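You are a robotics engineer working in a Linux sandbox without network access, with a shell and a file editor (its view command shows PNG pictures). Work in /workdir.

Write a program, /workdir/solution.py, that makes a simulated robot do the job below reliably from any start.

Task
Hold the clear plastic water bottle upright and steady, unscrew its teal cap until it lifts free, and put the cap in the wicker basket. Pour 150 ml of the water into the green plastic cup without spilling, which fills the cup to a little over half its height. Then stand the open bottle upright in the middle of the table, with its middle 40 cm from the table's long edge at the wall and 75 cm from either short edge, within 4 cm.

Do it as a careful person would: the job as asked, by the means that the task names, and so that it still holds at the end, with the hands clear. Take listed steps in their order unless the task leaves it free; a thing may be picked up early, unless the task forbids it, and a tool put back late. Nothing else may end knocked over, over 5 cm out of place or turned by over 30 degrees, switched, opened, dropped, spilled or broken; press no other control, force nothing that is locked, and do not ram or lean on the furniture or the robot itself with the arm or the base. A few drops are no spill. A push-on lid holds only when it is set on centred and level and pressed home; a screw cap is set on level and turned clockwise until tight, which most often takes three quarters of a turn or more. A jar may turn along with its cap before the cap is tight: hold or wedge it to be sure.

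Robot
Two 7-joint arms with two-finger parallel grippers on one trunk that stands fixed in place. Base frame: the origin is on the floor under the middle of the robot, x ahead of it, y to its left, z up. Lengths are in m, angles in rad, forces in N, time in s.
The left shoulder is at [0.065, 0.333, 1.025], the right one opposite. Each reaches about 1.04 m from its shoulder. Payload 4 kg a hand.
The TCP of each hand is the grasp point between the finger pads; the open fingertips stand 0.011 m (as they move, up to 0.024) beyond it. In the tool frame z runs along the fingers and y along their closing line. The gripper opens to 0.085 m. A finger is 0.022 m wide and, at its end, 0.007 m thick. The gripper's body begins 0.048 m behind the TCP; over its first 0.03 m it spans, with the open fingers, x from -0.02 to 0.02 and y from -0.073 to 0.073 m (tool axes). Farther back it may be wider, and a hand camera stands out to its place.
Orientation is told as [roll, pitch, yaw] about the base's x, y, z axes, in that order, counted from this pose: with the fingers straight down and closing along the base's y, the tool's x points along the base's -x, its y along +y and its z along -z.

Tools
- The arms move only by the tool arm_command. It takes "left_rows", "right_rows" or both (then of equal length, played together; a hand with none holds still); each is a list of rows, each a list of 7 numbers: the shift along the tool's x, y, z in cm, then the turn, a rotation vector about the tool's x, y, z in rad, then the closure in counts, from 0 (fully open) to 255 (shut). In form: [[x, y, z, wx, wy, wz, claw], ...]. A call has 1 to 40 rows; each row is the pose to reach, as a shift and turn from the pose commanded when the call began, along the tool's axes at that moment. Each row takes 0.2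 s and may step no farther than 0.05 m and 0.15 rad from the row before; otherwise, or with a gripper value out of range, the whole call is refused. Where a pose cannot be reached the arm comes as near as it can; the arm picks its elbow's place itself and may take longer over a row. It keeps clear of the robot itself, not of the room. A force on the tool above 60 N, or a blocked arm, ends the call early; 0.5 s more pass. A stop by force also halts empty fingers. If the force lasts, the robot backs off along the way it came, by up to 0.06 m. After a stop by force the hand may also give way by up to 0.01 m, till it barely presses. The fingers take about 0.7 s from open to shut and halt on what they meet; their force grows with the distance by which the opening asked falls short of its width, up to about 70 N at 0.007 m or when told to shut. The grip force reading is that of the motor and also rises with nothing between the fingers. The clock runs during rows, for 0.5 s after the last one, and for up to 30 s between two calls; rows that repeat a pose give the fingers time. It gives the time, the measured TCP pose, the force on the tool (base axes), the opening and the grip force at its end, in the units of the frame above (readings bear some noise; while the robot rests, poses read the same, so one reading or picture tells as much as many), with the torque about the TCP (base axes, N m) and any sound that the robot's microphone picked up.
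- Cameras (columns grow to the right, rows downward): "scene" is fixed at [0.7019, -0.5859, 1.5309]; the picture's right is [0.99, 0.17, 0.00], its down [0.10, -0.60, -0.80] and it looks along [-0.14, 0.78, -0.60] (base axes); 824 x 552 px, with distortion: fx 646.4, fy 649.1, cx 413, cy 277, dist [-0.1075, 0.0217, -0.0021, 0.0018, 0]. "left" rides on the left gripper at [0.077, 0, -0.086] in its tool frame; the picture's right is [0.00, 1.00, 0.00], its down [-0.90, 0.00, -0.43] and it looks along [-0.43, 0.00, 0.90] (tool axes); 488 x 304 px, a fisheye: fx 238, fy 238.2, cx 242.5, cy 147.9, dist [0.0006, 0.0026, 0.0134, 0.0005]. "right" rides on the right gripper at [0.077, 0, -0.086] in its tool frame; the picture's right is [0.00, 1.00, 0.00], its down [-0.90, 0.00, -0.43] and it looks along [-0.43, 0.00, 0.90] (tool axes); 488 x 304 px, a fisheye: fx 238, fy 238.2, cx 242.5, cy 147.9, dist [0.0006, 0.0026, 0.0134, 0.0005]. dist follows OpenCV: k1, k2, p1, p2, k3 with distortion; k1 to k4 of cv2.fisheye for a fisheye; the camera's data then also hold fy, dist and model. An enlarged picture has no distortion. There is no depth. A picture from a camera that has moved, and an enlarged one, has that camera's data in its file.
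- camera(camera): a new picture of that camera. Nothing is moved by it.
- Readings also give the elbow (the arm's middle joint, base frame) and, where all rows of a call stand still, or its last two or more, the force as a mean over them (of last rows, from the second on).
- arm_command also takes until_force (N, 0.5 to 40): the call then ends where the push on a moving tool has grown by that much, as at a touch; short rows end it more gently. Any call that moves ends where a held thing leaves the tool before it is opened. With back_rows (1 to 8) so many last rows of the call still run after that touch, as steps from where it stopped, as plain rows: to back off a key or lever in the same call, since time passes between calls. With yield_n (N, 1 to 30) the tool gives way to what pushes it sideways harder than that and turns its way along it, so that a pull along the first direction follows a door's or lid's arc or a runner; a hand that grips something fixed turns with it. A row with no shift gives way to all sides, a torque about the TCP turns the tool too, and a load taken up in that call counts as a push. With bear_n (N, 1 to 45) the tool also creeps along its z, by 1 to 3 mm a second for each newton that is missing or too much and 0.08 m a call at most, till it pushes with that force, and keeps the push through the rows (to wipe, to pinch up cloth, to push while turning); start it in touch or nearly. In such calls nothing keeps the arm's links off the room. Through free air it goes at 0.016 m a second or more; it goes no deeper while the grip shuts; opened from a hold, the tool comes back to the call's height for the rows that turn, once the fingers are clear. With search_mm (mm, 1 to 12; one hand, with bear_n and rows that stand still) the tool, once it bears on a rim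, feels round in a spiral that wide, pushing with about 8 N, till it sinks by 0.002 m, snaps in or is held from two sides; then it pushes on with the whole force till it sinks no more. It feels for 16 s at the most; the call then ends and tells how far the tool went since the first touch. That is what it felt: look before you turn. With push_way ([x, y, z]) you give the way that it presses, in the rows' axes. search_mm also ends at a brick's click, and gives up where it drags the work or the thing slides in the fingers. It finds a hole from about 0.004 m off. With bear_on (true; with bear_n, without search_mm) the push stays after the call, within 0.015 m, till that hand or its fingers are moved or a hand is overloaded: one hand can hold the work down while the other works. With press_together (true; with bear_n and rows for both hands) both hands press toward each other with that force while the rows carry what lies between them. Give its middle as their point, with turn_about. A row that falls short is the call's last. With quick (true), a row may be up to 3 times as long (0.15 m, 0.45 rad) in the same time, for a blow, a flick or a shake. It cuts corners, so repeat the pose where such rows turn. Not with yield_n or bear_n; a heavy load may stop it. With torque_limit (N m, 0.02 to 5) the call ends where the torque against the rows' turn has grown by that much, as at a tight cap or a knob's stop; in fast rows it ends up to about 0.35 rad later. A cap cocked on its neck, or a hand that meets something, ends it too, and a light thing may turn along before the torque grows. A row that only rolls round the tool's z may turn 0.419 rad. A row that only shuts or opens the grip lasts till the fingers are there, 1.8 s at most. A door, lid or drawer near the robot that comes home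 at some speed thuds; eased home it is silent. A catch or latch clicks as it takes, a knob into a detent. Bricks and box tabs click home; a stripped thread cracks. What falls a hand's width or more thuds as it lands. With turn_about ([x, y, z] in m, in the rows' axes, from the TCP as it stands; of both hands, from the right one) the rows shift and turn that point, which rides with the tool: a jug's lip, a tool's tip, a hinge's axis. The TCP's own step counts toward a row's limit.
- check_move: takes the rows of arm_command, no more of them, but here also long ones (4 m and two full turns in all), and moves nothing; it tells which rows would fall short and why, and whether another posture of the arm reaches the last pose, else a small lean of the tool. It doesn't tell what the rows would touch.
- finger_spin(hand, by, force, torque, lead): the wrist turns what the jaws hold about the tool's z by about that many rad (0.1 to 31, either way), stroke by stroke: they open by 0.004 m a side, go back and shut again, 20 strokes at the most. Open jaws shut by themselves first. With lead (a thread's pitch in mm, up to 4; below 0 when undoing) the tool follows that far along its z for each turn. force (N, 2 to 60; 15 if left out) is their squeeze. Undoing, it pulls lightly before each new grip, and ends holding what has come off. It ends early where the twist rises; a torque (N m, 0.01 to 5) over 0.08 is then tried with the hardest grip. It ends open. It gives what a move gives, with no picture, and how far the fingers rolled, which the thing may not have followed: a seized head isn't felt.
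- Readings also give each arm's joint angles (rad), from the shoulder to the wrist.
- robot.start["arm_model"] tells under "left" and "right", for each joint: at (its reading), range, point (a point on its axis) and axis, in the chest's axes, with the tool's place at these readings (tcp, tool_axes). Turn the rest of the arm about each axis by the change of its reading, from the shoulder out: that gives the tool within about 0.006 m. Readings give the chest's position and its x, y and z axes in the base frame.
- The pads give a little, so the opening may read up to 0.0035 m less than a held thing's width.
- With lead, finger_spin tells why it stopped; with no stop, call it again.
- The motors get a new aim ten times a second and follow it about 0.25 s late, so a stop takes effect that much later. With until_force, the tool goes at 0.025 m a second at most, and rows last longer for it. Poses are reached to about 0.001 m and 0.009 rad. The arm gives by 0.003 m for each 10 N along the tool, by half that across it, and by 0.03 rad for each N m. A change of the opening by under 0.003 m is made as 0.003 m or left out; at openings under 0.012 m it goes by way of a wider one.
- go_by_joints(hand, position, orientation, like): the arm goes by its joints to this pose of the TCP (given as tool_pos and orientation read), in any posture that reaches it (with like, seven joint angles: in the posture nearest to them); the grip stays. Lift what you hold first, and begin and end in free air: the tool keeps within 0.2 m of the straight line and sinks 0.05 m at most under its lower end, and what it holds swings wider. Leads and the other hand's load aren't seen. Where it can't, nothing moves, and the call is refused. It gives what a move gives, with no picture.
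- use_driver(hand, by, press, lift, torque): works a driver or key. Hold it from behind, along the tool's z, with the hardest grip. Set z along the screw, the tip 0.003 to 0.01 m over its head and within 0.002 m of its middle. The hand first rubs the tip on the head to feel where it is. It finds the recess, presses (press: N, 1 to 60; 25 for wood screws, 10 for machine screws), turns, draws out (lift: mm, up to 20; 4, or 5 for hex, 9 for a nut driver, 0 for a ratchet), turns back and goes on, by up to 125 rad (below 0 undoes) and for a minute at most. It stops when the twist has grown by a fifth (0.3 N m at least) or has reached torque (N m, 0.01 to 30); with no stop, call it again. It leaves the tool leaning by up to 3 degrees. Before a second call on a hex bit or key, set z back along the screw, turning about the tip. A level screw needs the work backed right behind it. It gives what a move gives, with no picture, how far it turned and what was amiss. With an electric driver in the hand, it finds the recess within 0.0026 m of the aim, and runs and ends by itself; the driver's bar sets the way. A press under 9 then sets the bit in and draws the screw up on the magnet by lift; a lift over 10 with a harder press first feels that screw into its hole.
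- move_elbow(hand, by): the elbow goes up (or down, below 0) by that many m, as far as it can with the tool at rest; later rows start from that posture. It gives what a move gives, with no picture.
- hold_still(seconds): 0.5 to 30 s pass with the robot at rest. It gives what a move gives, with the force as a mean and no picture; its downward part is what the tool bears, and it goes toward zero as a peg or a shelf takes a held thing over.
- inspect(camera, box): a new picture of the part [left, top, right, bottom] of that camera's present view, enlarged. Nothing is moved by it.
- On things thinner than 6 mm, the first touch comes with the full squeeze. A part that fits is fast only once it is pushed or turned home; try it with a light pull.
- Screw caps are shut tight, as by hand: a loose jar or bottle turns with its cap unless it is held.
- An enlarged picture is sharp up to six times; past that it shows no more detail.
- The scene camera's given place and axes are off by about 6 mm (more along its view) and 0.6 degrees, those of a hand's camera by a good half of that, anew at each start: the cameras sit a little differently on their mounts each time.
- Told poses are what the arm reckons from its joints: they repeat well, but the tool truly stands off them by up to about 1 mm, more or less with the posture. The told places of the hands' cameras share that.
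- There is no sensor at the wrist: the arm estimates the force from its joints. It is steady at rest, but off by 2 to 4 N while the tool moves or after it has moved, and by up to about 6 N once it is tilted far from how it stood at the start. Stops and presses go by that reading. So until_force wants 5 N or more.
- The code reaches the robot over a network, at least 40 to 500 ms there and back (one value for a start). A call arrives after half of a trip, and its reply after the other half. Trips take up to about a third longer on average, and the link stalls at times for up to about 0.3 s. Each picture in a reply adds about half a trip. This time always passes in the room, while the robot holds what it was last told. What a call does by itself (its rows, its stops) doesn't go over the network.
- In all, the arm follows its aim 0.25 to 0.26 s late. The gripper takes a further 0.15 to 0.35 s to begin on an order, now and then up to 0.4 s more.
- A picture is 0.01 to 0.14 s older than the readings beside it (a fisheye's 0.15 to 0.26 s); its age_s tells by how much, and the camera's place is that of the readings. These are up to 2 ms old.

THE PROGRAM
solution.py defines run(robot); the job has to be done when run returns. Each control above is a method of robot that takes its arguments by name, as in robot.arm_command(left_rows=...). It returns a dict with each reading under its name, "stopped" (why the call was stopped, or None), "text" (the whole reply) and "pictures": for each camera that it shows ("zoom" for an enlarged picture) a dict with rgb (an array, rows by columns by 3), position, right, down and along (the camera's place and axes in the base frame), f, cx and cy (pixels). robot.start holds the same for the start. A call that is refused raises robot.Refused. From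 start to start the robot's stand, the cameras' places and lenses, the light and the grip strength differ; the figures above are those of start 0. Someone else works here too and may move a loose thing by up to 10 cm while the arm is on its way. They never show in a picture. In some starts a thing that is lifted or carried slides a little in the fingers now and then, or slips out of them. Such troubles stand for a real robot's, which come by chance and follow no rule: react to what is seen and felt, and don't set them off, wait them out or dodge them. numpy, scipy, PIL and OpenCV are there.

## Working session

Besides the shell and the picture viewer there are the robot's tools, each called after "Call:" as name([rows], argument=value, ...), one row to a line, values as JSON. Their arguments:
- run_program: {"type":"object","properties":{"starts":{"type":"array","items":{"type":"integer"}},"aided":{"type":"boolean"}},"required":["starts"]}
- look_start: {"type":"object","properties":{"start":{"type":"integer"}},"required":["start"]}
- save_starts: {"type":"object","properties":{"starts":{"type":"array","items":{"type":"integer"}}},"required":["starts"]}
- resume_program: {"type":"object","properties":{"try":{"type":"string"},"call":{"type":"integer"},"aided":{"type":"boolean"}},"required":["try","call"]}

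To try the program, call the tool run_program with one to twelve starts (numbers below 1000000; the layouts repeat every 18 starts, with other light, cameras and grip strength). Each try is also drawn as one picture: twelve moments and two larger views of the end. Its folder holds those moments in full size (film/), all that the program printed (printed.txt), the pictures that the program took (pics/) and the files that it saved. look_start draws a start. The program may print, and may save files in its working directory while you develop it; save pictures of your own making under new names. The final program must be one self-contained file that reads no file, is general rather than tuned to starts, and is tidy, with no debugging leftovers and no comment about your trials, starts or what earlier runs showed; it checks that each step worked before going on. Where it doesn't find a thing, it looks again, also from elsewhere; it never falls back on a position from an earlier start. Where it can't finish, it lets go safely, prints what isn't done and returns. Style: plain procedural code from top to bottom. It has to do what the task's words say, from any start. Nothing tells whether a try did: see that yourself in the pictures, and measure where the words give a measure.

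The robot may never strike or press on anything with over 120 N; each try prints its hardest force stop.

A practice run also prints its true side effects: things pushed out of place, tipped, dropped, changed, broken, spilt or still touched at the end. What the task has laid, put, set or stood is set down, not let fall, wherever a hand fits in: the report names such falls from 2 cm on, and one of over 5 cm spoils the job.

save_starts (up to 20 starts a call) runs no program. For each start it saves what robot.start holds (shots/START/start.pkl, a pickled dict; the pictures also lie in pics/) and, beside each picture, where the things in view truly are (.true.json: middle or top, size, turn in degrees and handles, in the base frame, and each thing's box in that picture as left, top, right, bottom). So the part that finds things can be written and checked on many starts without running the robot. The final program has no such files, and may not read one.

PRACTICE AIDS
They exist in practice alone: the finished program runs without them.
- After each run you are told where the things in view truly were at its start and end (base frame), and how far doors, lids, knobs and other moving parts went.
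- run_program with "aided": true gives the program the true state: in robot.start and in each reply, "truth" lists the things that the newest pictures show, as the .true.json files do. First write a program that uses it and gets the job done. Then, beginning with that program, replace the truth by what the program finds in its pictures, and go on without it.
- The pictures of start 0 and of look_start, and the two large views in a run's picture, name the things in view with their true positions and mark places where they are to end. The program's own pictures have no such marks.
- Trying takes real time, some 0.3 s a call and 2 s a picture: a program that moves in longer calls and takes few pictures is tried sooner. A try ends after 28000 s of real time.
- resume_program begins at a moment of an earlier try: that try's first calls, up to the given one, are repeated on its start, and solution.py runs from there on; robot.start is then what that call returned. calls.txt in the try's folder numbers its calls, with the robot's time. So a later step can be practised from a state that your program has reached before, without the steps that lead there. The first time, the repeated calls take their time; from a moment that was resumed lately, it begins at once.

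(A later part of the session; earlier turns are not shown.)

```bash
cd /workdir; cut -c1-260 runs/013_start0/printed.txt | head -90; ls runs/013_start0 runs/013_start0/pics
```

```text
>> survey
  #1 mount_error -> [0.0012 0.001  0.0006] cpu=0.11
  #2 mount_error -> [-0.0042  0.0006  0.0025] cpu=0.10
  #3 11.2 go_ l n=0 p=[0.4201, 0.2003, 1.3261] c=0 w=0.0851 g=0.1 F=[0.5, 0.6, 4.0] Mz=-0.33 q=[0.4, -0.3, -0.2, 1.6, 0.4, 1.1, -0.7] B=[0.67, 0.12, 0.906] tilt=0 yaw=-90.0 inR=[-301.  192.  228.] cap=[0.67, 0.12, 1.018]  
  #4 find_table -> [0.8434 0.1504 0.7944] cpu=0.01
  #4 find_cap -> [0.6655 0.1212 0.7944] cpu=0.13
  #4 find_bottle -> [0.6655 0.1212 0.7944] cpu=0.34
  #4 find_cup -> [ 0.6684 -0.0746  0.7944] cpu=0.16
  #4 find_basket -> [0.6714 0.3964 0.7944 0.    ] cpu=0.65
  #5 21.9 go_ r n=0 p=[0.4902, 0.0003, 1.164] c=0 w=0.0851 g=0.0 F=[0.5, 3.3, -2.7] Mz=-0.9 q=[0.9, 0.3, -0.3, 2.3, -1.0, -1.3, 0.5] B=[0.67, 0.12, 0.906] tilt=0 yaw=-90.0 inR=[-258.  -81.  200.] cap=[0.67, 0.12, 1.018]  
>> take_bottle
  #6 23.0 arm r n=2 p=[0.4901, 0.0004, 1.164] c=0 w=0.0851 g=0.1 F=[0.51, 3.23, -2.76] Mz=-0.89 q=[0.9, 0.3, -0.3, 2.3, -1.0, -1.3, 0.5] B=[0.67, 0.12, 0.906] tilt=0 yaw=-90.0 inR=[-258.  -81.  201.] cap=[0.67, 0.12, 1.018]  
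>> approach_bottle
  #7 24.7 arm r n=5 p=[0.5499, 0.0894, 1.115] c=0 w=0.0851 g=0.0 F=[-0.7, 3.7, -2.0] Mz=-0.85 q=[0.9, 0.6, -0.2, 2.0, -0.9, -1.3, 0.5] B=[0.67, 0.12, 0.906] tilt=0 yaw=-90.0 inR=[-210.    0.  123.] cap=[0.67, 0.12, 1.018]  
  #8 26.6 arm r n=6 p=[0.5488, 0.0902, 0.9644] c=0 w=0.0851 g=0.0 F=[0.1, 2.6, -2.2] Mz=-0.72 q=[0.9, 0.9, -0.2, 2.0, -0.8, -1.6, 0.2] B=[0.67, 0.12, 0.906] tilt=0 yaw=-90.0 inR=[-58.   3. 125.] cap=[0.67, 0.12, 1.018]  
  #9 find_cap -> [0.5935 0.0992 0.7944] cpu=0.02
  #9 find_bottle -> [0.5935 0.0992 0.7944] cpu=0.03
  #9 fit_label -> (array([0.6328, 0.1032, 0.7783]), np.float32(0.014671029)) cpu=0.03
>> approach_bottle
  #10 28.9 arm r n=6 p=[0.5489, 0.0905, 1.1144] c=0 w=0.0851 g=0.2 F=[-0.6, 2.7, -2.1] Mz=-0.92 q=[0.9, 0.6, -0.2, 2.0, -0.9, -1.3, 0.5] B=[0.67, 0.12, 0.906] tilt=0 yaw=-90.0 inR=[-208.    3.  125.] cap=[0.67, 0.12, 1.018]  
  #11 30.3 arm r n=3 p=[0.4774, 0.0679, 1.1151] c=0 w=0.0851 g=0.1 F=[0.0, 3.6, -2.3] Mz=-0.95 q=[1.0, 0.5, -0.3, 2.2, -1.0, -1.4, 0.5] B=[0.67, 0.12, 0.906] tilt=0 yaw=-90.0 inR=[-209.    0.  199.] cap=[0.67, 0.12, 1.018]  
  #12 32.2 arm r n=6 p=[0.4775, 0.0679, 0.9635] c=0 w=0.0851 g=0.1 F=[1.1, 2.6, -1.8] Mz=-0.49 q=[1.1, 0.9, -0.2, 2.2, -0.9, -1.7, 0.1] B=[0.67, 0.12, 0.906] tilt=0 yaw=-90.0 inR=[-58.  -0. 199.] cap=[0.67, 0.12, 1.018]  
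  #13 find_bottle -> [0.6585 0.1142 0.7944] cpu=0.02
  #13 fit_label -> (array([0.6658, 0.1172, 0.7894]), np.float32(0.048228588)) cpu=0.04
>> approach_bottle
  #14 34.5 arm r n=6 p=[0.4782, 0.068, 1.1148] c=0 w=0.0851 g=0.0 F=[0.7, 3.3, -1.5] Mz=-0.82 q=[1.0, 0.5, -0.2, 2.2, -1.0, -1.4, 0.5] B=[0.67, 0.12, 0.906] tilt=0 yaw=-90.0 inR=[-208.   -0.  199.] cap=[0.67, 0.12, 1.018]  
  #15 35.8 arm r n=3 p=[0.5428, 0.0828, 1.114] c=0 w=0.0851 g=0.0 F=[-0.2, 2.1, -1.3] Mz=-0.74 q=[0.9, 0.6, -0.2, 2.0, -0.9, -1.3, 0.5] B=[0.67, 0.12, 0.906] tilt=0 yaw=-90.0 inR=[-208.   -3.  132.] cap=[0.67, 0.12, 1.018]  
  #16 37.7 arm r n=6 p=[0.5418, 0.0832, 0.964] c=0 w=0.0851 g=0.1 F=[2.7, 3.6, -2.1] Mz=-0.69 q=[0.9, 0.9, -0.2, 2.1, -0.8, -1.6, 0.2] B=[0.67, 0.12, 0.906] tilt=0 yaw=-90.0 inR=[-58.  -2. 133.] cap=[0.67, 0.12, 1.018]  
  #17 find_bottle -> [0.6635 0.1142 0.7944] cpu=0.02
  #17 fit_label -> (array([0.6657, 0.1173, 0.7911]), np.float32(0.05377031)) cpu=0.04
  #17 find_cup -> None cpu=0.02
  #18 39.6 arm r n=4 p=[0.5988, 0.099, 0.8907] c=0 w=0.0851 g=0.0 F=[1.0, 2.3, -1.5] Mz=-0.66 q=[0.9, 1.1, -0.1, 1.9, -0.7, -1.5, 0.2] B=[0.67, 0.12, 0.906] tilt=0 yaw=-90.0 inR=[15. -2. 74.] cap=[0.67, 0.12, 1.018]  
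  #19 find_bottle -> [0.6657 0.1173 0.7911] cpu=0.02
  #19 fit_label -> (array([0.6674, 0.1177, 0.7889]), np.float32(0.09098266)) cpu=0.04
  #19 find_cup -> None cpu=0.02
  #20 41.1 arm r n=2 p=[0.6087, 0.1017, 0.8893] c=0 w=0.0851 g=0.1 F=[0.2, 2.4, -2.7] Mz=-0.69 q=[0.9, 1.1, -0.1, 1.8, -0.7, -1.5, 0.2] B=[0.67, 0.12, 0.906] tilt=0 yaw=-90.0 inR=[17. -2. 64.] cap=[0.67, 0.12, 1.018]  
  #21 43.2 arm r n=7 p=[0.6684, 0.1181, 0.8897] c=0 w=0.0851 g=0.0 F=[-0.7, 3.4, -1.8] Mz=-0.89 q=[0.8, 1.2, -0.1, 1.7, -0.6, -1.4, 0.2] B=[0.67, 0.12, 0.906] tilt=0 yaw=-90.0 inR=[16. -1.  2.] cap=[0.67, 0.12, 1.018]  
  #22 fit_label -> (array([0.6673, 0.1181, 0.7889]), np.float32(0.0769436)) cpu=0.05
  #23 44.5 arm r n=1 p=[0.6668, 0.118, 0.8888] c=0 w=0.0851 g=0.0 F=[-0.1, 2.9, -1.0] Mz=-0.75 q=[0.8, 1.2, -0.1, 1.7, -0.6, -1.4, 0.2] B=[0.67, 0.12, 0.906] tilt=0 yaw=-90.0 inR=[17. -1.  4.] cap=[0.67, 0.12, 1.018]  
  #24 46.2 arm r n=2 p=[0.6668, 0.1182, 0.8889] c=66 w=0.064 g=4.9 F=[-0.36, 3.3, -1.0] Mz=-0.76 q=[0.8, 1.2, -0.1, 1.7, -0.6, -1.4, 0.2] B=[0.671, 0.119, 0.907] tilt=0 yaw=-91.0 inR=[18.  0.  4.] cap=[0.671, 0.119, 1.019]  
  #25 47.3 arm r n=2 p=[0.6668, 0.1181, 0.8887] c=56 w=0.0667 g=0.1 F=[-0.47, 3.45, -0.88] Mz=-0.82 q=[0.8, 1.2, -0.1, 1.7, -0.6, -1.4, 0.2] B=[0.67, 0.12, 0.906] tilt=0 yaw=-91.0 inR=[17. -1.  4.] cap=[0.67, 0.12, 1.018]  
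  #26 48.8 arm r n=2 p=[0.6667, 0.1184, 0.8891] c=74 w=0.062 g=15.9 F=[-0.49, 3.15, -0.26] Mz=-0.75 q=[0.8, 1.2, -0.1, 1.7, -0.6, -1.4, 0.2] B=[0.671, 0.12, 0.906] tilt=0 yaw=-91.0 inR=[17. -0.  5.] cap=[0.671, 0.12, 1.018]  
  #27 50.4 arm r n=2 p=[0.6664, 0.1183, 0.8878] c=64 w=0.0644 g=14.0 F=[0.69, 2.81, -0.8] Mz=-0.64 q=[0.8, 1.2, -0.1, 1.7, -0.6, -1.4, 0.2] B=[0.671, 0.12, 0.906] tilt=0 yaw=-90.0 inR=[18. -0.  5.] cap=[0.671, 0.12, 1.018]  
  #28 51.7 arm r n=2 p=[0.6669, 0.1183, 0.8883] c=77 w=0.0601 g=11.9 F=[1.85, 3.0, -1.95] Mz=-0.71 q=[0.8, 1.2, -0.1, 1.7, -0.6, -1.4, 0.2] B=[0.672, 0.12, 0.906] tilt=0 yaw=-90.0 inR=[18. -0.  5.] cap=[0.672, 0.12, 1.018]  
  #29 52.8 arm r n=2 p=[0.6669, 0.1183, 0.8883] c=67 w=0.0627 g=0.1 F=[1.62, 2.85, -2.07] Mz=-0.71 q=[0.8, 1.2, -0.1, 1.7, -0.6, -1.4, 0.2] B=[0.672, 0.12, 0.906] tilt=0 yaw=-90.0 inR=[18. -0.  5.] cap=[0.672, 0.12, 1.018]  
  #30 54.8 arm r n=2 p=[0.6668, 0.1183, 0.8883] c=82 w=0.0597 g=16.0 F=[0.79, 3.01, -1.55] Mz=-0.82 q=[0.8, 1.2, -0.1, 1.7, -0.6, -1.4, 0.2] B=[0.672, 0.12, 0.907] tilt=0 yaw=-90.0 inR=[19. -0.  5.] cap=[0.672, 0.12, 1.019]  
  #31 56.4 arm r n=2 p=[0.6668, 0.1183, 0.8885] c=72 w=0.0617 g=3.1 F=[0.25, 3.25, -1.42] Mz=-0.82 q=[0.8, 1.2, -0.1, 1.7, -0.6, -1.4, 0.2] B=[0.672, 0.12, 0.906] tilt=0 yaw=-90.0 inR=[18. -0.  5.] cap=[0.672, 0.12, 1.018]  
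  #32 57.9 arm r n=2 p=[0.667, 0.1184, 0.8885] c=85 w=0.0591 g=21.2 F=[0.84, 3.74, -0.58] Mz=-0.88 q=[0.8, 1.2, -0.1, 1.7, -0.6, -1.4, 0.2] B=[0.672, 0.12, 0.906] tilt=0 yaw=-90.0 inR=[18. -0.  5.] cap=[0.672, 0.12, 1.018]  
>> carry_bottle
  #33 59.2 arm r n=2 p=[0.6668, 0.1173, 0.9086] c=85 w=0.0591 g=21.2 F=[-0.7, 1.6, -6.2] Mz=-0.76 q=[0.8, 1.1, -0.1, 1.7, -0.6, -1.3, 0.2] B=[0.672, 0.119, 0.927] tilt=0 yaw=-90.0 inR=[18. -0.  5.] cap=[0.672, 0.119, 1.039]  
  #34 60.7 arm r n=4 p=[0.6131, 0.1513, 0.9093] c=85 w=0.0591 g=20.9 F=[0.9, 2.6, -6.5] Mz=-0.79 q=[0.9, 1.1, -0.1, 1.7, -0.7, -1.4, 0.3] B=[0.618, 0.153, 0.927] tilt=0 yaw=-90.0 inR=[18. -0.  5.] cap=[0.618, 0.153, 1.039]  
>> set_bottle_down
  #35 63.4 arm r n=14 p=[0.6136, 0.1513, 0.8885] c=85 w=0.0591 g=21.5 F=[1.4, 1.6, -2.4] Mz=-0.43 q=[0.9, 1.2, -0.1, 1.7, -0.7, -1.4, 0.3] B=[0.619, 0.153, 0.906] tilt=0 yaw=-90.0 inR=[18. -0.  6.] cap=[0.619, 0.153, 1.018]  stopped in row 10 (right hand): the
>> take_bottle
  #36 65.0 arm r n=2 p=[0.6136, 0.1513, 0.8885] c=0 w=0.0851 g=0.0 F=[1.39, 1.68, -2.22] Mz=-0.46 q=[0.9, 1.2, -0.1, 1.7, -0.7, -1.4, 0.3] B=[0.619, 0.153, 0.906] tilt=0 yaw=-90.0 inR=[18. -0.  6.] cap=[0.619, 0.153, 1.018]  
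  #37 fit_label -> (array([0.6186, 0.1516, 0.7869]), np.float32(0.07490131)) cpu=0.05
  #38 66.3 arm r n=1 p=[0.6181, 0.1515, 0.8888] c=0 w=0.0851 g=0.0 F=[0.2, 3.6, -2.0] Mz=-0.82 q=[0.9, 1.2, -0.1, 1.7, -0.7, -1.4, 0.3] B=[0.619, 0.153, 0.906] tilt=0 yaw=-90.0 inR=[17. -1.  1.] cap=[0.619, 0.153, 1.018]  
  #39 67.8 arm r n=2 p=[0.6181, 0.1519, 0.8892] c=66 w=0.0634 g=0.3 F=[0.48, 4.93, -1.69] Mz=-1.01 q=[0.9, 1.2, -0.1, 1.7, -0.7, -1.4, 0.3] B=[0.619, 0.153, 0.907] tilt=0 yaw=-91.0 inR=[18. -1.  1.] cap=[0.619, 0.152, 1.019]  
  #40 69.4 arm r n=2 p=[0.6181, 0.1518, 0.8892] c=56 w=0.0663 g=0.0 F=[1.68, 5.4, -1.85] Mz=-0.99 q=[0.9, 1.2, -0.1, 1.7, -0.7, -1.4, 0.3] B=[0.619, 0.153, 0.906] tilt=0 yaw=-91.0 inR=[17. -1.  1.] cap=[0.619, 0.153, 1.018]  
  #41 70.7 arm r n=2 p=[0.6179, 0.152, 0.8893] c=74 w=0.0611 g=6.0 F=[1.65, 5.42, -1.23] Mz=-1.01 q=[0.9, 1.2, -0.1, 1.7, -0.7, -1.4, 0.3] B=[0.619, 0.152, 0.907] tilt=0 yaw=-91.0 inR=[18.  0.  1.] cap=[0.619, 0.152, 1.019]  
  #42 71.8 arm r n=2 p=[0.6181, 0.1516, 0.8892] c=64 w=0.064 g=0.0 F=[1.19, 4.88, -0.94] Mz=-0.92 q=[0.9, 1.2, -0.1, 1.7, -0.7, -1.4, 0.3] B=[0.619, 0.152, 0.906] tilt=0 yaw=-91.0 inR=[17. -0.  1.] cap=[0.619, 0.152, 1.018]  
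  #43 73.3 arm r n=2 p=[0.618, 0.1518, 0.8895] c=82 w=0.0591 g=17.3 F=[0.43, 3.87, -0.57] Mz=-0.9 q=[0.9, 1.2, -0.1, 1.7, -0.7, -1.4, 0.3] B=[0.62, 0.152, 0.906] tilt=0 yaw=-91.0 inR=[17.  0.  2.] cap=[0.62, 0.152, 1.018]  
  #44 76.2 arm r n=2 p=[0.618, 0.1517, 0.8895] c=72 w=0.0568 g=31.3 F=[0.66, 2.98, -2.24] Mz=-0.6 q=[0.9, 1.2, -0.1, 1.7, -0.7, -1.4, 0.3] B=[0.62, 0.152, 0.907] tilt=0 yaw=-91.0 inR=[18.  0.  2.] cap=[0.62, 0.152, 1.019] ['heard: crack'] 
  #45 78.0 arm r n=2 p=[0.618, 0.1517, 0.8889] c=84 w=0.0591 g=0.0 F=[0.03, 2.4, -0.39] Mz=-0.79 q=[0.9, 1.2, -0.1, 1.7, -0.7, -1.4, 0.3] B=[0.621, 0.152, 0.906] tilt=0 yaw=-90.0 inR=[17.  0.  3.] cap=[0.621, 0.152, 1.018]  
  #46 80.1 arm r n=2 p=[0.6178, 0.1517, 0.8892] c=74 w=0.0604 g=0.1 F=[0.95, 2.96, -1.33] Mz=-0.73 q=[0.9, 1.2, -0.1, 1.7, -0.7, -1.4, 0.3] B=[0.621, 0.152, 0.906] tilt=0 yaw=-90.0 inR=[17.  1.  3.] cap=[0.621, 0.152, 1.018]  
  #47 81.6 arm r n=2 p=[0.6178, 0.1516, 0.8891] c=92 w=0.0554 g=8.2 F=[0.87, 2.99, -1.59] Mz=-0.72 q=[0.9, 1.2, -0.1, 1.7, -0.7, -1.4, 0.3] B=[0.621, 0.153, 0.906] tilt=0 yaw=-90.0 inR=[17. -1.  3.] cap=[0.621, 0.153, 1.018]  
>> sight_cap
  #48 84.5 go_ l n=0 p=[0.4499, 0.2498, 1.2089] c=0 w=0.0851 g=0.0 F=[0.5, -2.1, 2.0] Mz=0.09 q=[0.4, 0.2, 0.4, 1.1, -0.1, 1.8, -0.1] B=[0.621, 0.153, 0.906] tilt=0 yaw=-90.0 inR=[17. -0.  4.] cap=[0.621, 0.153, 1.018]  
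  #49 87.0 arm l n=9 p=[0.6191, 0.151, 1.0849] c=0 w=0.0851 g=0.0 F=[1.3, -1.3, 1.3] Mz=0.18 q=[0.4, 0.7, 0.3, 0.7, -0.2, 1.8, -0.2] B=[0.621, 0.153, 0.906] tilt=0 yaw=-90.0 inR=[17. -0.  4.] cap=[0.621, 0.153, 1.018]  
Traceback (most recent call last):
  File "solution.py", line 871, in run
    _run(_Robot(robot))
    ~~~~^^^^^^^^^^^^^^^
  File "solution.py", line 820, in run
    step(robot)
    ~~~~^^^^^^^
  File "solution.py", line 650, in unscrew_cap
    top = sight_cap(robot)
  File "solution.py", line 858, in g
    out = f(*a, **k)
  File "solution.py", line 617, in sight_cap
    top, score = fit_cap(zoom(robot, 'left', look(robot, 'left'), top, 0.04), top)
                         ~~~~^^^^^^^^^^^^^^^^^^^^^^^^^^^^^^^^^^^^^^^^^^^^^^^
  File "solution.py", line 407, in zoom
    return dict(corrected(reply['pictures']['zoom'], camera), time=reply['time_s'])
                                                                   ~~~~~^^^^^^^^^^
runs/013_start0:
calls.txt
d_001_mount_error.pkl
d_002_mount_error.pkl
d_004_find_basket.pkl
d_004_find_bottle.pkl
d_004_find_cap.pkl
d_004_find_cup.pkl
d_004_find_table.pkl
d_009_find_bottle.pkl
d_009_find_cap.pkl
d_009_fit_label.pkl
d_013_find_bottle.pkl
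d_013_fit_label.pkl
d_017_find_bottle.pkl
d_017_find_cup.pkl
d_017_fit_label.pkl
d_019_find_bottle.pkl
d_019_find_cup.pkl
d_019_fit_label.pkl
d_022_fit_label.pkl
d_037_fit_label.pkl
film
film.png
pics
printed.txt
solution.py

runs/013_start0/pics:
000_left.json
000_left.png
000_right.json
000_right.png
000_scene.json
000_scene.png
001_left.json
001_left.png
002_right.json
002_right.png
005_left.json
005_left.png
011_right.json
011_right.png
016_right.json
016_right.png
021_right.json
021_right.png
024_right.json
024_right.png
027_right.json
027_right.png
046_right.json
046_right.png
063_left.json
063_left.png
064_zoom.json
064_zoom.png
```

View /workdir/runs/013_start0/film.png

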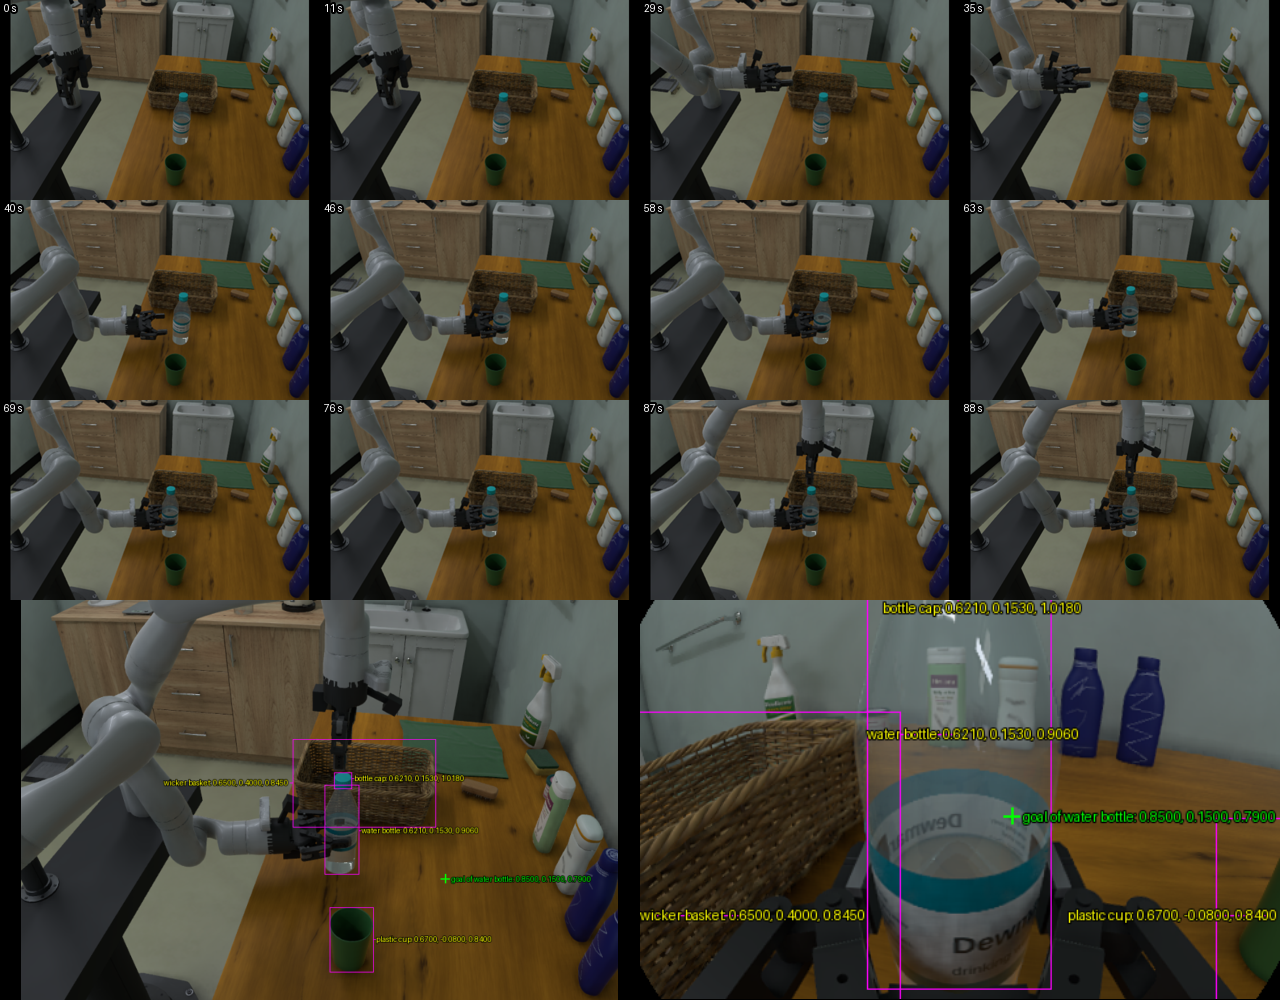

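```bash
cd /workdir; for r in 002_start0 003_start0 004_start0 005_start0 006_start0 007_start0 010_start0 011_start1 011_start2 011_start3 012_start1; do echo "== $r"; grep -n -i -E "claw|grip|crack" runs/$r/printed.txt | cut -c1-200 | head -24; done; cat runs/013_start0/calls.txt | sed -n 38,50p | cut -c1-250
```

```text
== 002_start0
82:left_gripper_width: 0.0851
83:left_gripper_force: 0.1
90:right_gripper_width: 0.0851
91:right_gripper_force: 0.0
97:dict_keys(['stopped', 'text', 'time_s', 'left_tool_pos', 'left_orientation', 'left_ft_force', 'left_moment', 'left_gripper_width', 'left_gripper_force', 'left_joint angles', 'left_elbow', 'right_to
104:left_gripper_width: 0.0851
105:left_gripper_force: 0.0
113:right_gripper_width: 0.0851
114:right_gripper_force: 0.0
119:dict_keys(['stopped', 'text', 'time_s', 'left_tool_pos', 'left_orientation', 'left_ft_force', 'left_mean force', 'left_moment', 'left_gripper_width', 'left_gripper_force', 'left_joint angles', 'le
== 003_start0
1:left away 1.6 left {'tool_pos': [0.3602, 0.3002, 1.2001], 'orientation': [-0.002, 0.002, 0.0], 'ft_force': [3.1, 0.2, 2.2], 'moment': [0.03, 0.2, -0.07], 'gripper_width': 0.0851, 'gripper_force': 0.
7:left_gripper_width: 0.0851
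8:left_gripper_force: 0.1
15:right_gripper_width: 0.0851
16:right_gripper_force: 0.0
26:pre 14.0 right {'tool_pos': [0.5528, 0.0656, 0.8899], 'orientation': [-2.506, 1.564, 1.068], 'ft_force': [0.8, 2.1, -0.7], 'moment': [0.42, 0.0, -0.54], 'gripper_width': 0.0851, 'gripper_force': 0.
28:at 17.5 right {'tool_pos': [0.6702, 0.1193, 0.8892], 'orientation': [0.78, 1.571, -1.93], 'ft_force': [-0.1, 1.7, -0.6], 'moment': [0.31, -0.02, -0.64], 'gripper_width': 0.0851, 'gripper_force': 0.
29:grip 45 19.3 right {'tool_pos': [0.6702, 0.1198, 0.8899], 'orientation': [0.551, 1.571, -2.157], 'ft_force': [0.3, 3.4, -0.8], 'mean force': [0.41, 3.1, -0.73], 'moment': [0.35, -0.06, -0.82], 'gri
30:grip 55 20.9 right {'tool_pos': [0.6703, 0.1198, 0.8899], 'orientation': [0.567, 1.571, -2.143], 'ft_force': [0.3, 3.4, -0.9], 'mean force': [0.35, 3.4, -0.88], 'moment': [0.35, -0.07, -0.84], 'gri
31:grip 65 22.0 right {'tool_pos': [0.6701, 0.1197, 0.89], 'orientation': [0.433, 1.571, -2.276], 'ft_force': [-0.1, 2.8, -0.9], 'mean force': [0.22, 3.21, -0.91], 'moment': [0.37, -0.09, -0.8], 'grip
32:grip 75 24.1 right {'tool_pos': [0.67, 0.1196, 0.89], 'orientation': [0.709, 1.571, -1.989], 'ft_force': [-0.4, 3.0, -2.1], 'mean force': [-0.18, 2.97, -1.52], 'moment': [0.43, -0.27, -0.76], 'grip
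33:grip 90 26.5 right {'tool_pos': [0.6703, 0.1201, 0.8901], 'orientation': [2.85, 1.571, 0.145], 'ft_force': [0.8, 2.4, -2.8], 'mean force': [-0.38, 2.52, -2.48], 'moment': [0.54, -0.43, -0.63], 'gri
35:on table 30.8 right {'tool_pos': [0.6703, 0.1201, 0.8901], 'orientation': [2.915, 1.571, 0.208], 'ft_force': [0.7, 2.6, -2.8], 'mean force': [0.74, 2.57, -2.78], 'moment': [0.54, -0.43, -0.63], 'gr
36:lift 32.1 right {'tool_pos': [0.6699, 0.1196, 0.8987], 'orientation': [0.557, 1.569, -2.149], 'ft_force': [2.0, 3.5, -6.0], 'moment': [0.55, -0.38, -0.74], 'gripper_width': 0.0581, 'gripper_force':
37:lifted 35.8 right {'tool_pos': [0.6699, 0.1199, 0.8995], 'orientation': [0.656, 1.571, -2.049], 'ft_force': [1.9, 3.6, -6.1], 'mean force': [1.93, 3.56, -6.1], 'moment': [0.55, -0.4, -0.75], 'gripp
38:lifted 39.5 right {'tool_pos': [0.6699, 0.1199, 0.8995], 'orientation': [0.647, 1.571, -2.058], 'ft_force': [1.9, 3.6, -6.1], 'mean force': [1.93, 3.57, -6.11], 'moment': [0.55, -0.4, -0.75], 'grip
39:lifted 43.2 right {'tool_pos': [0.6699, 0.1199, 0.8995], 'orientation': [0.653, 1.571, -2.053], 'ft_force': [2.0, 3.6, -6.1], 'mean force': [1.94, 3.59, -6.12], 'moment': [0.55, -0.4, -0.75], 'grip
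40:moved 44.9 right {'tool_pos': [0.5999, 0.1204, 0.9005], 'orientation': [0.667, 1.571, -2.038], 'ft_force': [1.0, 2.2, -4.0], 'moment': [0.5, 0.01, -0.71], 'gripper_width': 0.0581, 'gripper_force': 
41:lifted 48.6 right {'tool_pos': [0.6002, 0.1203, 0.9003], 'orientation': [0.634, 1.571, -2.072], 'ft_force': [0.9, 2.1, -4.0], 'mean force': [0.88, 2.13, -3.98], 'moment': [0.49, 0.02, -0.71], 'grip
42:down 49.9 right {'tool_pos': [0.6002, 0.12, 0.89], 'orientation': [0.951, 1.571, -1.752], 'ft_force': [1.4, 3.7, -3.6], 'moment': [0.43, -0.1, -0.66], 'gripper_width': 0.0581, 'gripper_force': 24.6
43:down 53.7 right {'tool_pos': [0.6001, 0.12, 0.89], 'orientation': [1.192, 1.571, -1.511], 'ft_force': [1.5, 3.6, -2.2], 'mean force': [1.52, 3.6, -2.58], 'moment': [0.45, -0.14, -0.67], 'gripper_wi
45:above 56.9 left {'tool_pos': [0.6006, 0.1203, 1.0893], 'orientation': [0.002, 0.002, 0.002], 'ft_force': [-0.2, -2.0, 2.5], 'moment': [0.35, -0.14, -0.06], 'gripper_width': 0.0851, 'gripper_force':
46:at cap 59.4 left {'tool_pos': [0.5987, 0.1194, 1.0345], 'orientation': [0.0, 0.0, -0.002], 'ft_force': [-0.9, 0.1, 2.1], 'moment': [0.02, -0.23, -0.05], 'gripper_width': 0.0525, 'gripper_force': 0.
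52:left_gripper_width: 0.0323
== 004_start0
== 005_start0
13:75 0.0611 6.2 ['time_s: 55.3', 'heard: crack', 'stopped in row 2 (right hand): the held thing left the tool; the commanded pose is now the measured one']
== 006_start0
1:grip 21.2 right {'tool_pos': [0.67, 0.1199, 0.8901], 'orientation': [1.17, 1.57, -1.541], 'ft_force': [0.0, 1.7, -1.7], 'mean force': [0.14, 2.09, -1.57], 'moment': [0.46, -0.2, -0.6], 'gripper_widt
2:lift 22.3 right {'tool_pos': [0.6703, 0.1204, 0.8935], 'orientation': [0.647, 1.571, -2.052], 'ft_force': [0.8, 3.5, -5.7], 'moment': [0.46, -0.26, -0.86], 'gripper_width': 0.0637, 'gripper_force': 
3:moved 24.0 right {'tool_pos': [0.6002, 0.1201, 0.8969], 'orientation': [0.389, 1.569, -2.321], 'ft_force': [-0.4, 3.4, -4.4], 'moment': [0.5, -0.04, -0.91], 'gripper_width': 0.0637, 'gripper_force':
4:down 25.1 right {'tool_pos': [0.6, 0.12, 0.8901], 'orientation': [0.567, 1.571, -2.133], 'ft_force': [-0.3, 2.9, -2.3], 'moment': [0.5, -0.09, -0.64], 'gripper_width': 0.0637, 'gripper_force': 18.2,
6:above 28.3 left {'tool_pos': [0.6008, 0.1197, 1.0899], 'orientation': [0.002, 0.003, 0.0], 'ft_force': [0.5, -1.5, 1.0], 'moment': [0.33, 0.05, -0.12], 'gripper_width': 0.0851, 'gripper_force': 0.1,
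7:at cap 30.2 left {'tool_pos': [0.6007, 0.1193, 1.0336], 'orientation': [0.0, 0.002, -0.002], 'ft_force': [-1.1, -1.4, 2.9], 'moment': [0.3, -0.6, 0.12], 'gripper_width': 0.0525, 'gripper_force': 0.0
14:spun 43.0 right {'tool_pos': [0.5999, 0.1198, 0.8898], 'orientation': [0.269, 1.569, -2.431], 'ft_force': [-0.7, 1.1, -1.0], 'moment': [0.47, 0.08, -0.62], 'gripper_width': 0.0624, 'gripper_force':
15:spun 43.0 left {'tool_pos': [0.599, 0.1178, 1.0421], 'orientation': [0.004, -0.005, -0.874], 'ft_force': [1.9, -0.4, 1.9], 'moment': [0.22, -0.01, -0.07], 'gripper_width': 0.0323, 'gripper_force': 
17:lifted 45.0 left {'tool_pos': [0.5987, 0.1178, 1.0823], 'orientation': [0.004, -0.005, -0.874], 'ft_force': [2.1, -0.6, 1.0], 'moment': [0.17, 0.16, -0.12], 'gripper_width': 0.0323, 'gripper_force'
18:over basket 48.0 left {'tool_pos': [0.6496, 0.3996, 1.04], 'orientation': [0.002, -0.004, 0.002], 'ft_force': [-1.1, -3.1, 2.8], 'moment': [0.42, -0.4, 0.07], 'gripper_width': 0.032, 'gripper_force
== 007_start0
1:in basket 51.6 left {'tool_pos': [0.6501, 0.3994, 0.85], 'orientation': [-0.002, 0.0, 0.002], 'ft_force': [-2.5, -1.9, 2.3], 'moment': [0.48, -0.58, -0.04], 'gripper_width': 0.0323, 'gripper_force':
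3:touch 54.8 left {'tool_pos': [0.6497, 0.4005, 0.822], 'orientation': [-0.002, 0.002, 0.002], 'ft_force': [-3.2, -3.3, 2.9], 'moment': [0.46, -0.67, 0.01], 'gripper_width': 0.0323, 'gripper_force': 6
6:pour place 71.3 right {'tool_pos': [0.695, -0.2205, 0.9254], 'orientation': [2.571, 1.57, -0.4], 'ft_force': [0.1, 1.7, -4.7], 'moment': [0.34, -0.02, -0.57], 'gripper_width': 0.0624, 'gripper_force
10:via 74.0 left {'tool_pos': [0.6199, 0.1999, 1.0495], 'orientation': [0.005, -0.161, -1.049], 'ft_force': [0.4, -1.0, 2.0], 'moment': [0.04, 0.11, -0.18], 'gripper_width': 0.0851, 'gripper_force': 0
11:view 77.1 left {'tool_pos': [0.6394, -0.0288, 0.9912], 'orientation': [-0.004, -0.166, -1.046], 'ft_force': [-0.9, -3.6, 3.0], 'moment': [0.62, -0.11, 0.12], 'gripper_width': 0.0851, 'gripper_force
12:70 85.6 right {'tool_pos': [0.6952, -0.2206, 0.925], 'orientation': [1.571, 0.354, -1.394], 'ft_force': [0.5, 2.2, -4.9], 'mean force': [0.52, 2.23, -4.92], 'moment': [0.64, 0.01, -0.63], 'gripper_
== 010_start0
== 011_start1
2:survey 6.4 left {'tool_pos': [0.4204, 0.1995, 1.3257], 'orientation': [-0.01, 0.904, 3.14], 'ft_force': [0.1, 0.7, -3.9], 'moment': [0.02, -0.81, -0.36], 'gripper_width': 0.0851, 'gripper_force': 0.
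6:ready 17.3 right {'tool_pos': [0.4695, -0.0396, 1.1205], 'orientation': [0.502, 1.571, -2.292], 'ft_force': [2.9, 2.6, 1.0], 'moment': [-0.22, -0.4, 0.24], 'gripper_width': 0.0851, 'gripper_force': 
11:gripped    t=25.4 B=[0.62  0.07  0.906] tilt=0 inR=[15.  0.  0.] cap inL=[-118.  132.  347.] C=[0.62, -0.13] K=[0.6, 0.35, 0.845] gR=0.0636,12.6 gL=0.0851 []
15:down 31.1 right {'tool_pos': [0.5699, 0.0699, 0.8908], 'orientation': [-2.838, 1.571, 0.646], 'ft_force': [2.3, 1.9, 2.1], 'moment': [-0.3, -0.16, 0.27], 'gripper_width': 0.0636, 'gripper_force': 1
17:above 34.3 left {'tool_pos': [0.5707, 0.07, 1.0898], 'orientation': [-0.004, -0.003, -3.14], 'ft_force': [-1.0, 0.4, -0.1], 'moment': [-0.02, -0.3, -0.17], 'gripper_width': 0.0851, 'gripper_force':
19:['fingers rolled: -0.663', 'strokes: 1', 'stopped: the grip shut on nothing']
21:spun 58.3 left {'tool_pos': [0.5725, 0.0747, 1.0371], 'orientation': [-0.009, 0.005, 0.667], 'ft_force': [0.4, 1.9, -2.1], 'mean force': [0.47, 1.86, -2.08], 'moment': [-0.17, -0.11, -0.06], 'gripp
27:touch 71.6 left {'tool_pos': [0.5999, 0.3495, 0.8214], 'orientation': [-0.002, 0.002, 3.14], 'ft_force': [0.4, 1.3, -1.7], 'moment': [-0.19, -0.01, -0.1], 'gripper_width': 0.0, 'gripper_force': 44.
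29:wait 80.8 left {'tool_pos': [0.5805, 0.33, 1.2153], 'orientation': [0.017, 0.95, 2.049], 'ft_force': [-0.7, -0.9, -4.5], 'moment': [-0.31, -0.55, -0.15], 'gripper_width': 0.0847, 'gripper_force': 0
33:over 87.1 right {'tool_pos': [0.6407, -0.2487, 1.0199], 'orientation': [1.679, 1.567, -1.281], 'ft_force': [2.9, 5.2, -2.4], 'moment': [0.04, -0.38, -0.21], 'gripper_width': 0.0633, 'gripper_force'
35:view 92.0 left {'tool_pos': [0.5551, 0.0085, 1.0691], 'orientation': [-0.003, 0.967, 2.0], 'ft_force': [-0.1, -0.3, -3.1], 'moment': [-0.23, -0.35, -0.37], 'gripper_width': 0.0847, 'gripper_force':
38:tilted 97.3 right {'tool_pos': [0.642, -0.2528, 0.9207], 'orientation': [1.574, 0.382, -1.394], 'ft_force': [2.9, 5.1, -1.8], 'moment': [0.0, -0.37, -0.28], 'gripper_width': 0.0633, 'gripper_force'
44:goal 113.1 right {'tool_pos': [0.8009, 0.1003, 1.0191], 'orientation': [0.447, 1.571, -2.344], 'ft_force': [2.7, 3.9, -1.8], 'moment': [-0.14, -0.25, 0.05], 'gripper_width': 0.0633, 'gripper_force'
47:down 118.5 right {'tool_pos': [0.8009, 0.1003, 0.891], 'orientation': [-2.965, 1.564, 0.526], 'ft_force': [2.8, 3.1, 1.5], 'moment': [-0.3, -0.12, 0.17], 'gripper_width': 0.0633, 'gripper_force': 9
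== 011_start2
2:survey 6.5 left {'tool_pos': [0.4202, 0.2008, 1.3261], 'orientation': [0.014, 0.901, -3.126], 'ft_force': [-1.6, 1.7, 0.1], 'moment': [-0.26, 0.07, -0.25], 'gripper_width': 0.0853, 'gripper_force': 
6:ready 16.4 right {'tool_pos': [0.4698, -0.0394, 1.1201], 'orientation': [1.516, 1.569, -1.274], 'ft_force': [-1.3, -4.8, 0.0], 'moment': [0.06, -0.11, 0.54], 'gripper_width': 0.0853, 'gripper_force'
11:gripped    t=24.0 B=[0.67  0.071 0.906] tilt=0 inR=[16. -0.  0.] cap inL=[-88. 129. 387.] C=[0.67, -0.13] K=[0.65, 0.35, 0.845] gR=0.0629,18.8 gL=0.0853 []
15:down 29.7 right {'tool_pos': [0.5704, 0.0711, 0.89], 'orientation': [-2.768, 1.564, 0.719], 'ft_force': [-2.5, -4.5, -3.4], 'moment': [0.17, -0.25, 0.33], 'gripper_width': 0.0629, 'gripper_force': 
17:above 32.7 left {'tool_pos': [0.5711, 0.0716, 1.0898], 'orientation': [0.002, 0.0, 3.14], 'ft_force': [-1.5, 0.1, 0.5], 'moment': [0.03, -0.24, 0.1], 'gripper_width': 0.0853, 'gripper_force': 0.1, 
21:spun 61.0 left {'tool_pos': [0.57, 0.0708, 1.0446], 'orientation': [0.002, 0.002, -0.351], 'ft_force': [-2.8, 1.1, 1.9], 'moment': [-0.06, -0.38, -0.11], 'gripper_width': 0.0325, 'gripper_force': 7
27:touch 73.5 left {'tool_pos': [0.6502, 0.3503, 0.824], 'orientation': [0.0, -0.003, -3.14], 'ft_force': [-2.3, -2.3, 1.5], 'moment': [0.35, -0.35, 0.03], 'gripper_width': 0.0325, 'gripper_force': 77
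29:wait 81.8 left {'tool_pos': [0.5813, 0.3304, 1.2152], 'orientation': [0.01, 0.946, 2.04], 'ft_force': [-0.1, -2.9, 2.2], 'moment': [0.33, 0.28, 0.0], 'gripper_width': 0.0853, 'gripper_force': 0.2, 
33:over 87.9 right {'tool_pos': [0.6933, -0.2477, 1.0194], 'orientation': [-1.62, 1.567, 1.708], 'ft_force': [-2.3, -4.7, -3.3], 'moment': [0.06, 0.01, 0.46], 'gripper_width': 0.062, 'gripper_force': 
35:view 92.4 left {'tool_pos': [0.6058, 0.0076, 1.0694], 'orientation': [0.0, 0.972, 2.007], 'ft_force': [-2.2, -0.5, 0.0], 'moment': [-0.07, 0.08, 0.25], 'gripper_width': 0.0853, 'gripper_force': 0.1
38:tilted 97.2 right {'tool_pos': [0.6916, -0.2533, 0.9195], 'orientation': [1.576, 0.384, -1.387], 'ft_force': [-3.7, -3.8, -3.9], 'moment': [0.09, -0.19, 0.46], 'gripper_width': 0.0623, 'gripper_for
44:goal 111.8 right {'tool_pos': [0.85, 0.0997, 1.021], 'orientation': [3.101, 1.571, 0.304], 'ft_force': [-1.8, -4.8, -3.6], 'moment': [0.21, -0.38, 0.58], 'gripper_width': 0.062, 'gripper_force': 14
47:down 116.6 right {'tool_pos': [0.8507, 0.1004, 0.89], 'orientation': [3.063, 1.571, 0.267], 'ft_force': [-2.7, -3.7, -0.8], 'moment': [0.15, -0.26, 0.39], 'gripper_width': 0.062, 'gripper_force': 1
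== 011_start3
2:survey 6.4 left {'tool_pos': [0.4202, 0.1998, 1.326], 'orientation': [0.0, 0.904, -3.142], 'ft_force': [-0.4, 1.4, 3.5], 'moment': [-0.44, 0.11, 0.19], 'gripper_width': 0.0852, 'gripper_force': 0.0,
6:ready 16.9 right {'tool_pos': [0.47, -0.0408, 1.12], 'orientation': [2.344, 1.571, -0.447], 'ft_force': [-0.6, 0.5, -0.8], 'moment': [-0.13, 0.09, -0.04], 'gripper_width': 0.0852, 'gripper_force': 0
11:gripped    t=26.3 B=[0.671 0.12  0.906] tilt=0 inR=[16.  1.  1.] cap inL=[-87.  79. 388.] C=[0.67, -0.08] K=[0.65, 0.4, 0.845] gR=0.0628,15.2 gL=0.0852 []
15:down 32.4 right {'tool_pos': [0.5702, 0.1205, 0.8983], 'orientation': [1.797, 1.571, -0.993], 'ft_force': [0.0, 0.1, -1.1], 'moment': [-0.17, 0.05, 0.05], 'gripper_width': 0.0624, 'gripper_force': 
17:above 35.1 left {'tool_pos': [0.5664, 0.1188, 1.0906], 'orientation': [-0.003, 0.0, -3.14], 'ft_force': [-1.0, 2.2, 2.2], 'moment': [-0.46, -0.25, -0.07], 'gripper_width': 0.0852, 'gripper_force': 
21:spun 64.1 left {'tool_pos': [0.5689, 0.1191, 1.0437], 'orientation': [0.007, -0.013, -0.693], 'ft_force': [0.8, 2.0, 0.3], 'moment': [-0.5, -0.05, -0.14], 'gripper_width': 0.0324, 'gripper_force': 
27:touch 77.7 left {'tool_pos': [0.6505, 0.4004, 0.8228], 'orientation': [0.002, 0.002, 3.14], 'ft_force': [-0.4, 1.7, 1.1], 'moment': [-0.34, -0.2, -0.03], 'gripper_width': 0.032, 'gripper_force': 61
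29:wait 87.3 left {'tool_pos': [0.5803, 0.3301, 1.2201], 'orientation': [-0.003, 0.967, 2.0], 'ft_force': [-0.4, 0.9, 1.8], 'moment': [0.02, 0.06, -0.02], 'gripper_width': 0.0852, 'gripper_force': 0.0
33:over 94.1 right {'tool_pos': [0.6891, -0.1985, 1.02], 'orientation': [2.96, 1.571, -0.019], 'ft_force': [-1.0, 0.5, -2.9], 'moment': [-0.38, 0.24, -0.16], 'gripper_width': 0.0624, 'gripper_force': 
35:view 99.0 left {'tool_pos': [0.6039, 0.0575, 1.0699], 'orientation': [0.005, 0.967, 2.013], 'ft_force': [-0.5, 1.4, -0.3], 'moment': [-0.47, 0.08, 0.17], 'gripper_width': 0.0852, 'gripper_force': 0
38:tilted 104.5 right {'tool_pos': [0.6922, -0.2028, 0.9203], 'orientation': [1.573, 0.382, -1.396], 'ft_force': [0.4, 0.1, -3.9], 'moment': [-0.22, 0.16, -0.04], 'gripper_width': 0.0628, 'gripper_for
44:goal 121.0 right {'tool_pos': [0.8501, 0.1506, 1.0204], 'orientation': [-2.911, 1.571, 0.58], 'ft_force': [-0.8, 1.1, -3.9], 'moment': [-0.22, 0.09, -0.24], 'gripper_width': 0.0624, 'gripper_force'
47:down 126.7 right {'tool_pos': [0.8502, 0.15, 0.8983], 'orientation': [2.841, 1.569, 0.054], 'ft_force': [-0.8, 0.2, -1.3], 'moment': [-0.27, -0.05, -0.11], 'gripper_width': 0.0624, 'gripper_force':
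== 012_start1
2:grip66   t=27.0 B=[0.62, 0.07, 0.907] tilt=0 yaw=-90.0 cap=[0.62, 0.07, 1.019] yaw=-90.0 gR=0.0644,6.7 gL=0.0851,0.0 FL=[0.2, 0.1, -3.2] ML=[0.02, -0.64, -0.2] FR=[3.6, 3.3, 1.1] MR=0.02 j7=-0.075 [
3:grip76   t=28.8 B=[0.62, 0.07, 0.906] tilt=0 yaw=-89.0 cap=[0.62, 0.07, 1.018] yaw=-89.0 gR=0.0625,18.7 gL=0.0851,0.0 FL=[0.1, 0.2, -3.2] ML=[0.01, -0.65, -0.21] FR=[4.1, 1.7, 0.8] MR=0.33 j7=-0.075
6:up 43.1 left {'tool_pos': [0.4497, 0.2, 1.1996], 'orientation': [-0.004, 0.003, 0.0], 'ft_force': [2.1, 1.2, 0.3], 'moment': [-0.22, 0.13, -0.16], 'gripper_width': 0.0851, 'gripper_force': 0.0, 'joi
7:above 45.5 left {'tool_pos': [0.5816, 0.0711, 1.0898], 'orientation': [0.005, 0.002, 0.002], 'ft_force': [1.1, 1.9, -0.8], 'moment': [-0.37, 0.12, -0.18], 'gripper_width': 0.0851, 'gripper_force': 0
38 66.3 s arm_command
39 67.8 s arm_command
40 69.4 s arm_command
41 70.7 s arm_command
42 71.8 s arm_command
43 73.3 s arm_command
44 76.2 s arm_command
45 78.0 s arm_command
46 80.1 s arm_command
47 81.6 s arm_command
48 84.5 s go_by_joints
49 87.0 s arm_command
50 87.3 s camera
```

```bash
cd /workdir; cat dev/lib0.py; ls dev; cat runs/013_start0/pics/064_zoom.json
```

```text
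import json, pickle
import numpy as np
import cv2
from scipy.spatial.transform import Rotation as Rot
np.set_printoptions(precision=4, suppress=True, linewidth=160)
DOWN = np.diag([-1.0, 1.0, -1.0])
UP = np.array([0, 0, 1.0])
G = {'last': None, 'claw': {'left': 0, 'right': 0}, 'n': 0}
def keep(r):
    G['last'] = r
    return r
def pose(hand):
    r = G['last']
    return np.array(r[hand + '_tool_pos']), Rot.from_euler('xyz', r[hand + '_orientation']).as_matrix() @ DOWN
def frame(z, x):
    z = np.array(z, float); z /= np.linalg.norm(z); x = np.array(x, float); x -= z * (x @ z); x /= np.linalg.norm(x)
    return np.c_[x, np.cross(z, x), z]
def euler(R):
    import warnings
    with warnings.catch_warnings():
        warnings.simplefilter('ignore')
        return Rot.from_matrix(R @ DOWN.T).as_euler('xyz').tolist()
def follow(robot, hand, poses, claw=None, **kw):
    if claw is not None: G['claw'][hand] = claw
    for i in range(0, len(poses), 40):
        p0, R0 = pose(hand)
        rows = [[*(100 * R0.T @ (p - p0)), *Rot.from_matrix(R0.T @ R).as_rotvec(), G['claw'][hand]] for p, R in poses[i:i + 40]]
        r = keep(robot.arm_command(**{hand + '_rows': [[float(v) for v in row] for row in rows]}, **kw))
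        if r['stopped']:
            print('STOPPED', r['stopped']); break
    return r
def move(robot, hand, p, R=None, step=0.03, turn=0.12, claw=None, **kw):
    p0, R0 = pose(hand)
    R = R0 if R is None else R
    p = np.array(p, float)
    rv = Rot.from_matrix(R @ R0.T).as_rotvec()
    n = int(max(1, np.ceil(np.linalg.norm(p - p0) / step), np.ceil(np.linalg.norm(rv) / turn)))
    return follow(robot, hand, [(p0 + (p - p0) * s, Rot.from_rotvec(rv * s).as_matrix() @ R0) for s in np.arange(1, n + 1) / n], claw, **kw)
def grip(robot, hand, claw):
    G['claw'][hand] = claw
    return keep(robot.arm_command(**{hand + '_rows': [[0, 0, 0, 0, 0, 0, claw]] * 2}))
def show(tag, hand):
    r = G['last']
    print(tag, r['time_s'], hand, {k[len(hand) + 1:]: v for k, v in r.items() if k.startswith(hand + '_')})
def truth(r, name):
    for t in r['truth']:
        if t['name'] == name: return t
def cam_to(point, at, x):
    """tool pose with the camera at `at`, looking at `point`"""
    a = np.array(point, float) - at; a /= np.linalg.norm(a)
    C = frame(a, x)
    Rt = C @ Rot.from_rotvec([0, 0.4457, 0]).as_matrix()
    return np.array(at) - Rt @ [0.077, 0, -0.086], Rt
def project(c, P):
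    d = np.atleast_2d(P) - c['position']
    v = np.c_[d @ c['right'], d @ c['down'], d @ c['along']]
    K = np.array([[c['f'], 0, c['cx']], [0, c.get('fy', c['f']), c['cy']], [0, 0, 1]])
    if c.get('model') == 'fisheye':
        return cv2.fisheye.projectPoints(v[None], np.zeros(3), np.zeros(3), K, np.array(c['dist'], float))[0][0]
    return cv2.projectPoints(v, np.zeros(3), np.zeros(3), K, np.array(c.get('dist', np.zeros(5)), float))[0][:, 0]
def zoom(robot, c, name, P, half):
    u, v = project(c, P)[0]
    h, w = c['rgb'].shape[:2]
    hx, hy = half, half * h / w
    return robot.inspect(camera=name, box=[int(max(0, u - hx)), int(max(0, v - hy)), int(min(w, u + hx)), int(min(h, v + hy))])['pictures']['zoom']
bot.py
botlev.py
cal.py
cal2.py
cal3.py
col.py
cupcal.py
cupcal2.py
e1.py
e2.py
e3.py
e4.py
e5.py
e6.py
e7.py
e8.py
e9.py
fing.py
k2.py
k3.py
kin.py
lib0.py
mont.py
t1.py
t2.py
t3.py
util.py
view.py
{"position": [0.6952, 0.1508, 1.1715], "right": [0.002, -1.0, -0.0007], "down": [-0.9022, -0.0021, 0.4313], "along": [-0.4313, -0.0001, -0.9022], "f": 963.2, "cx": 257.0, "cy": 201.7, "age_s": 0.226}
```

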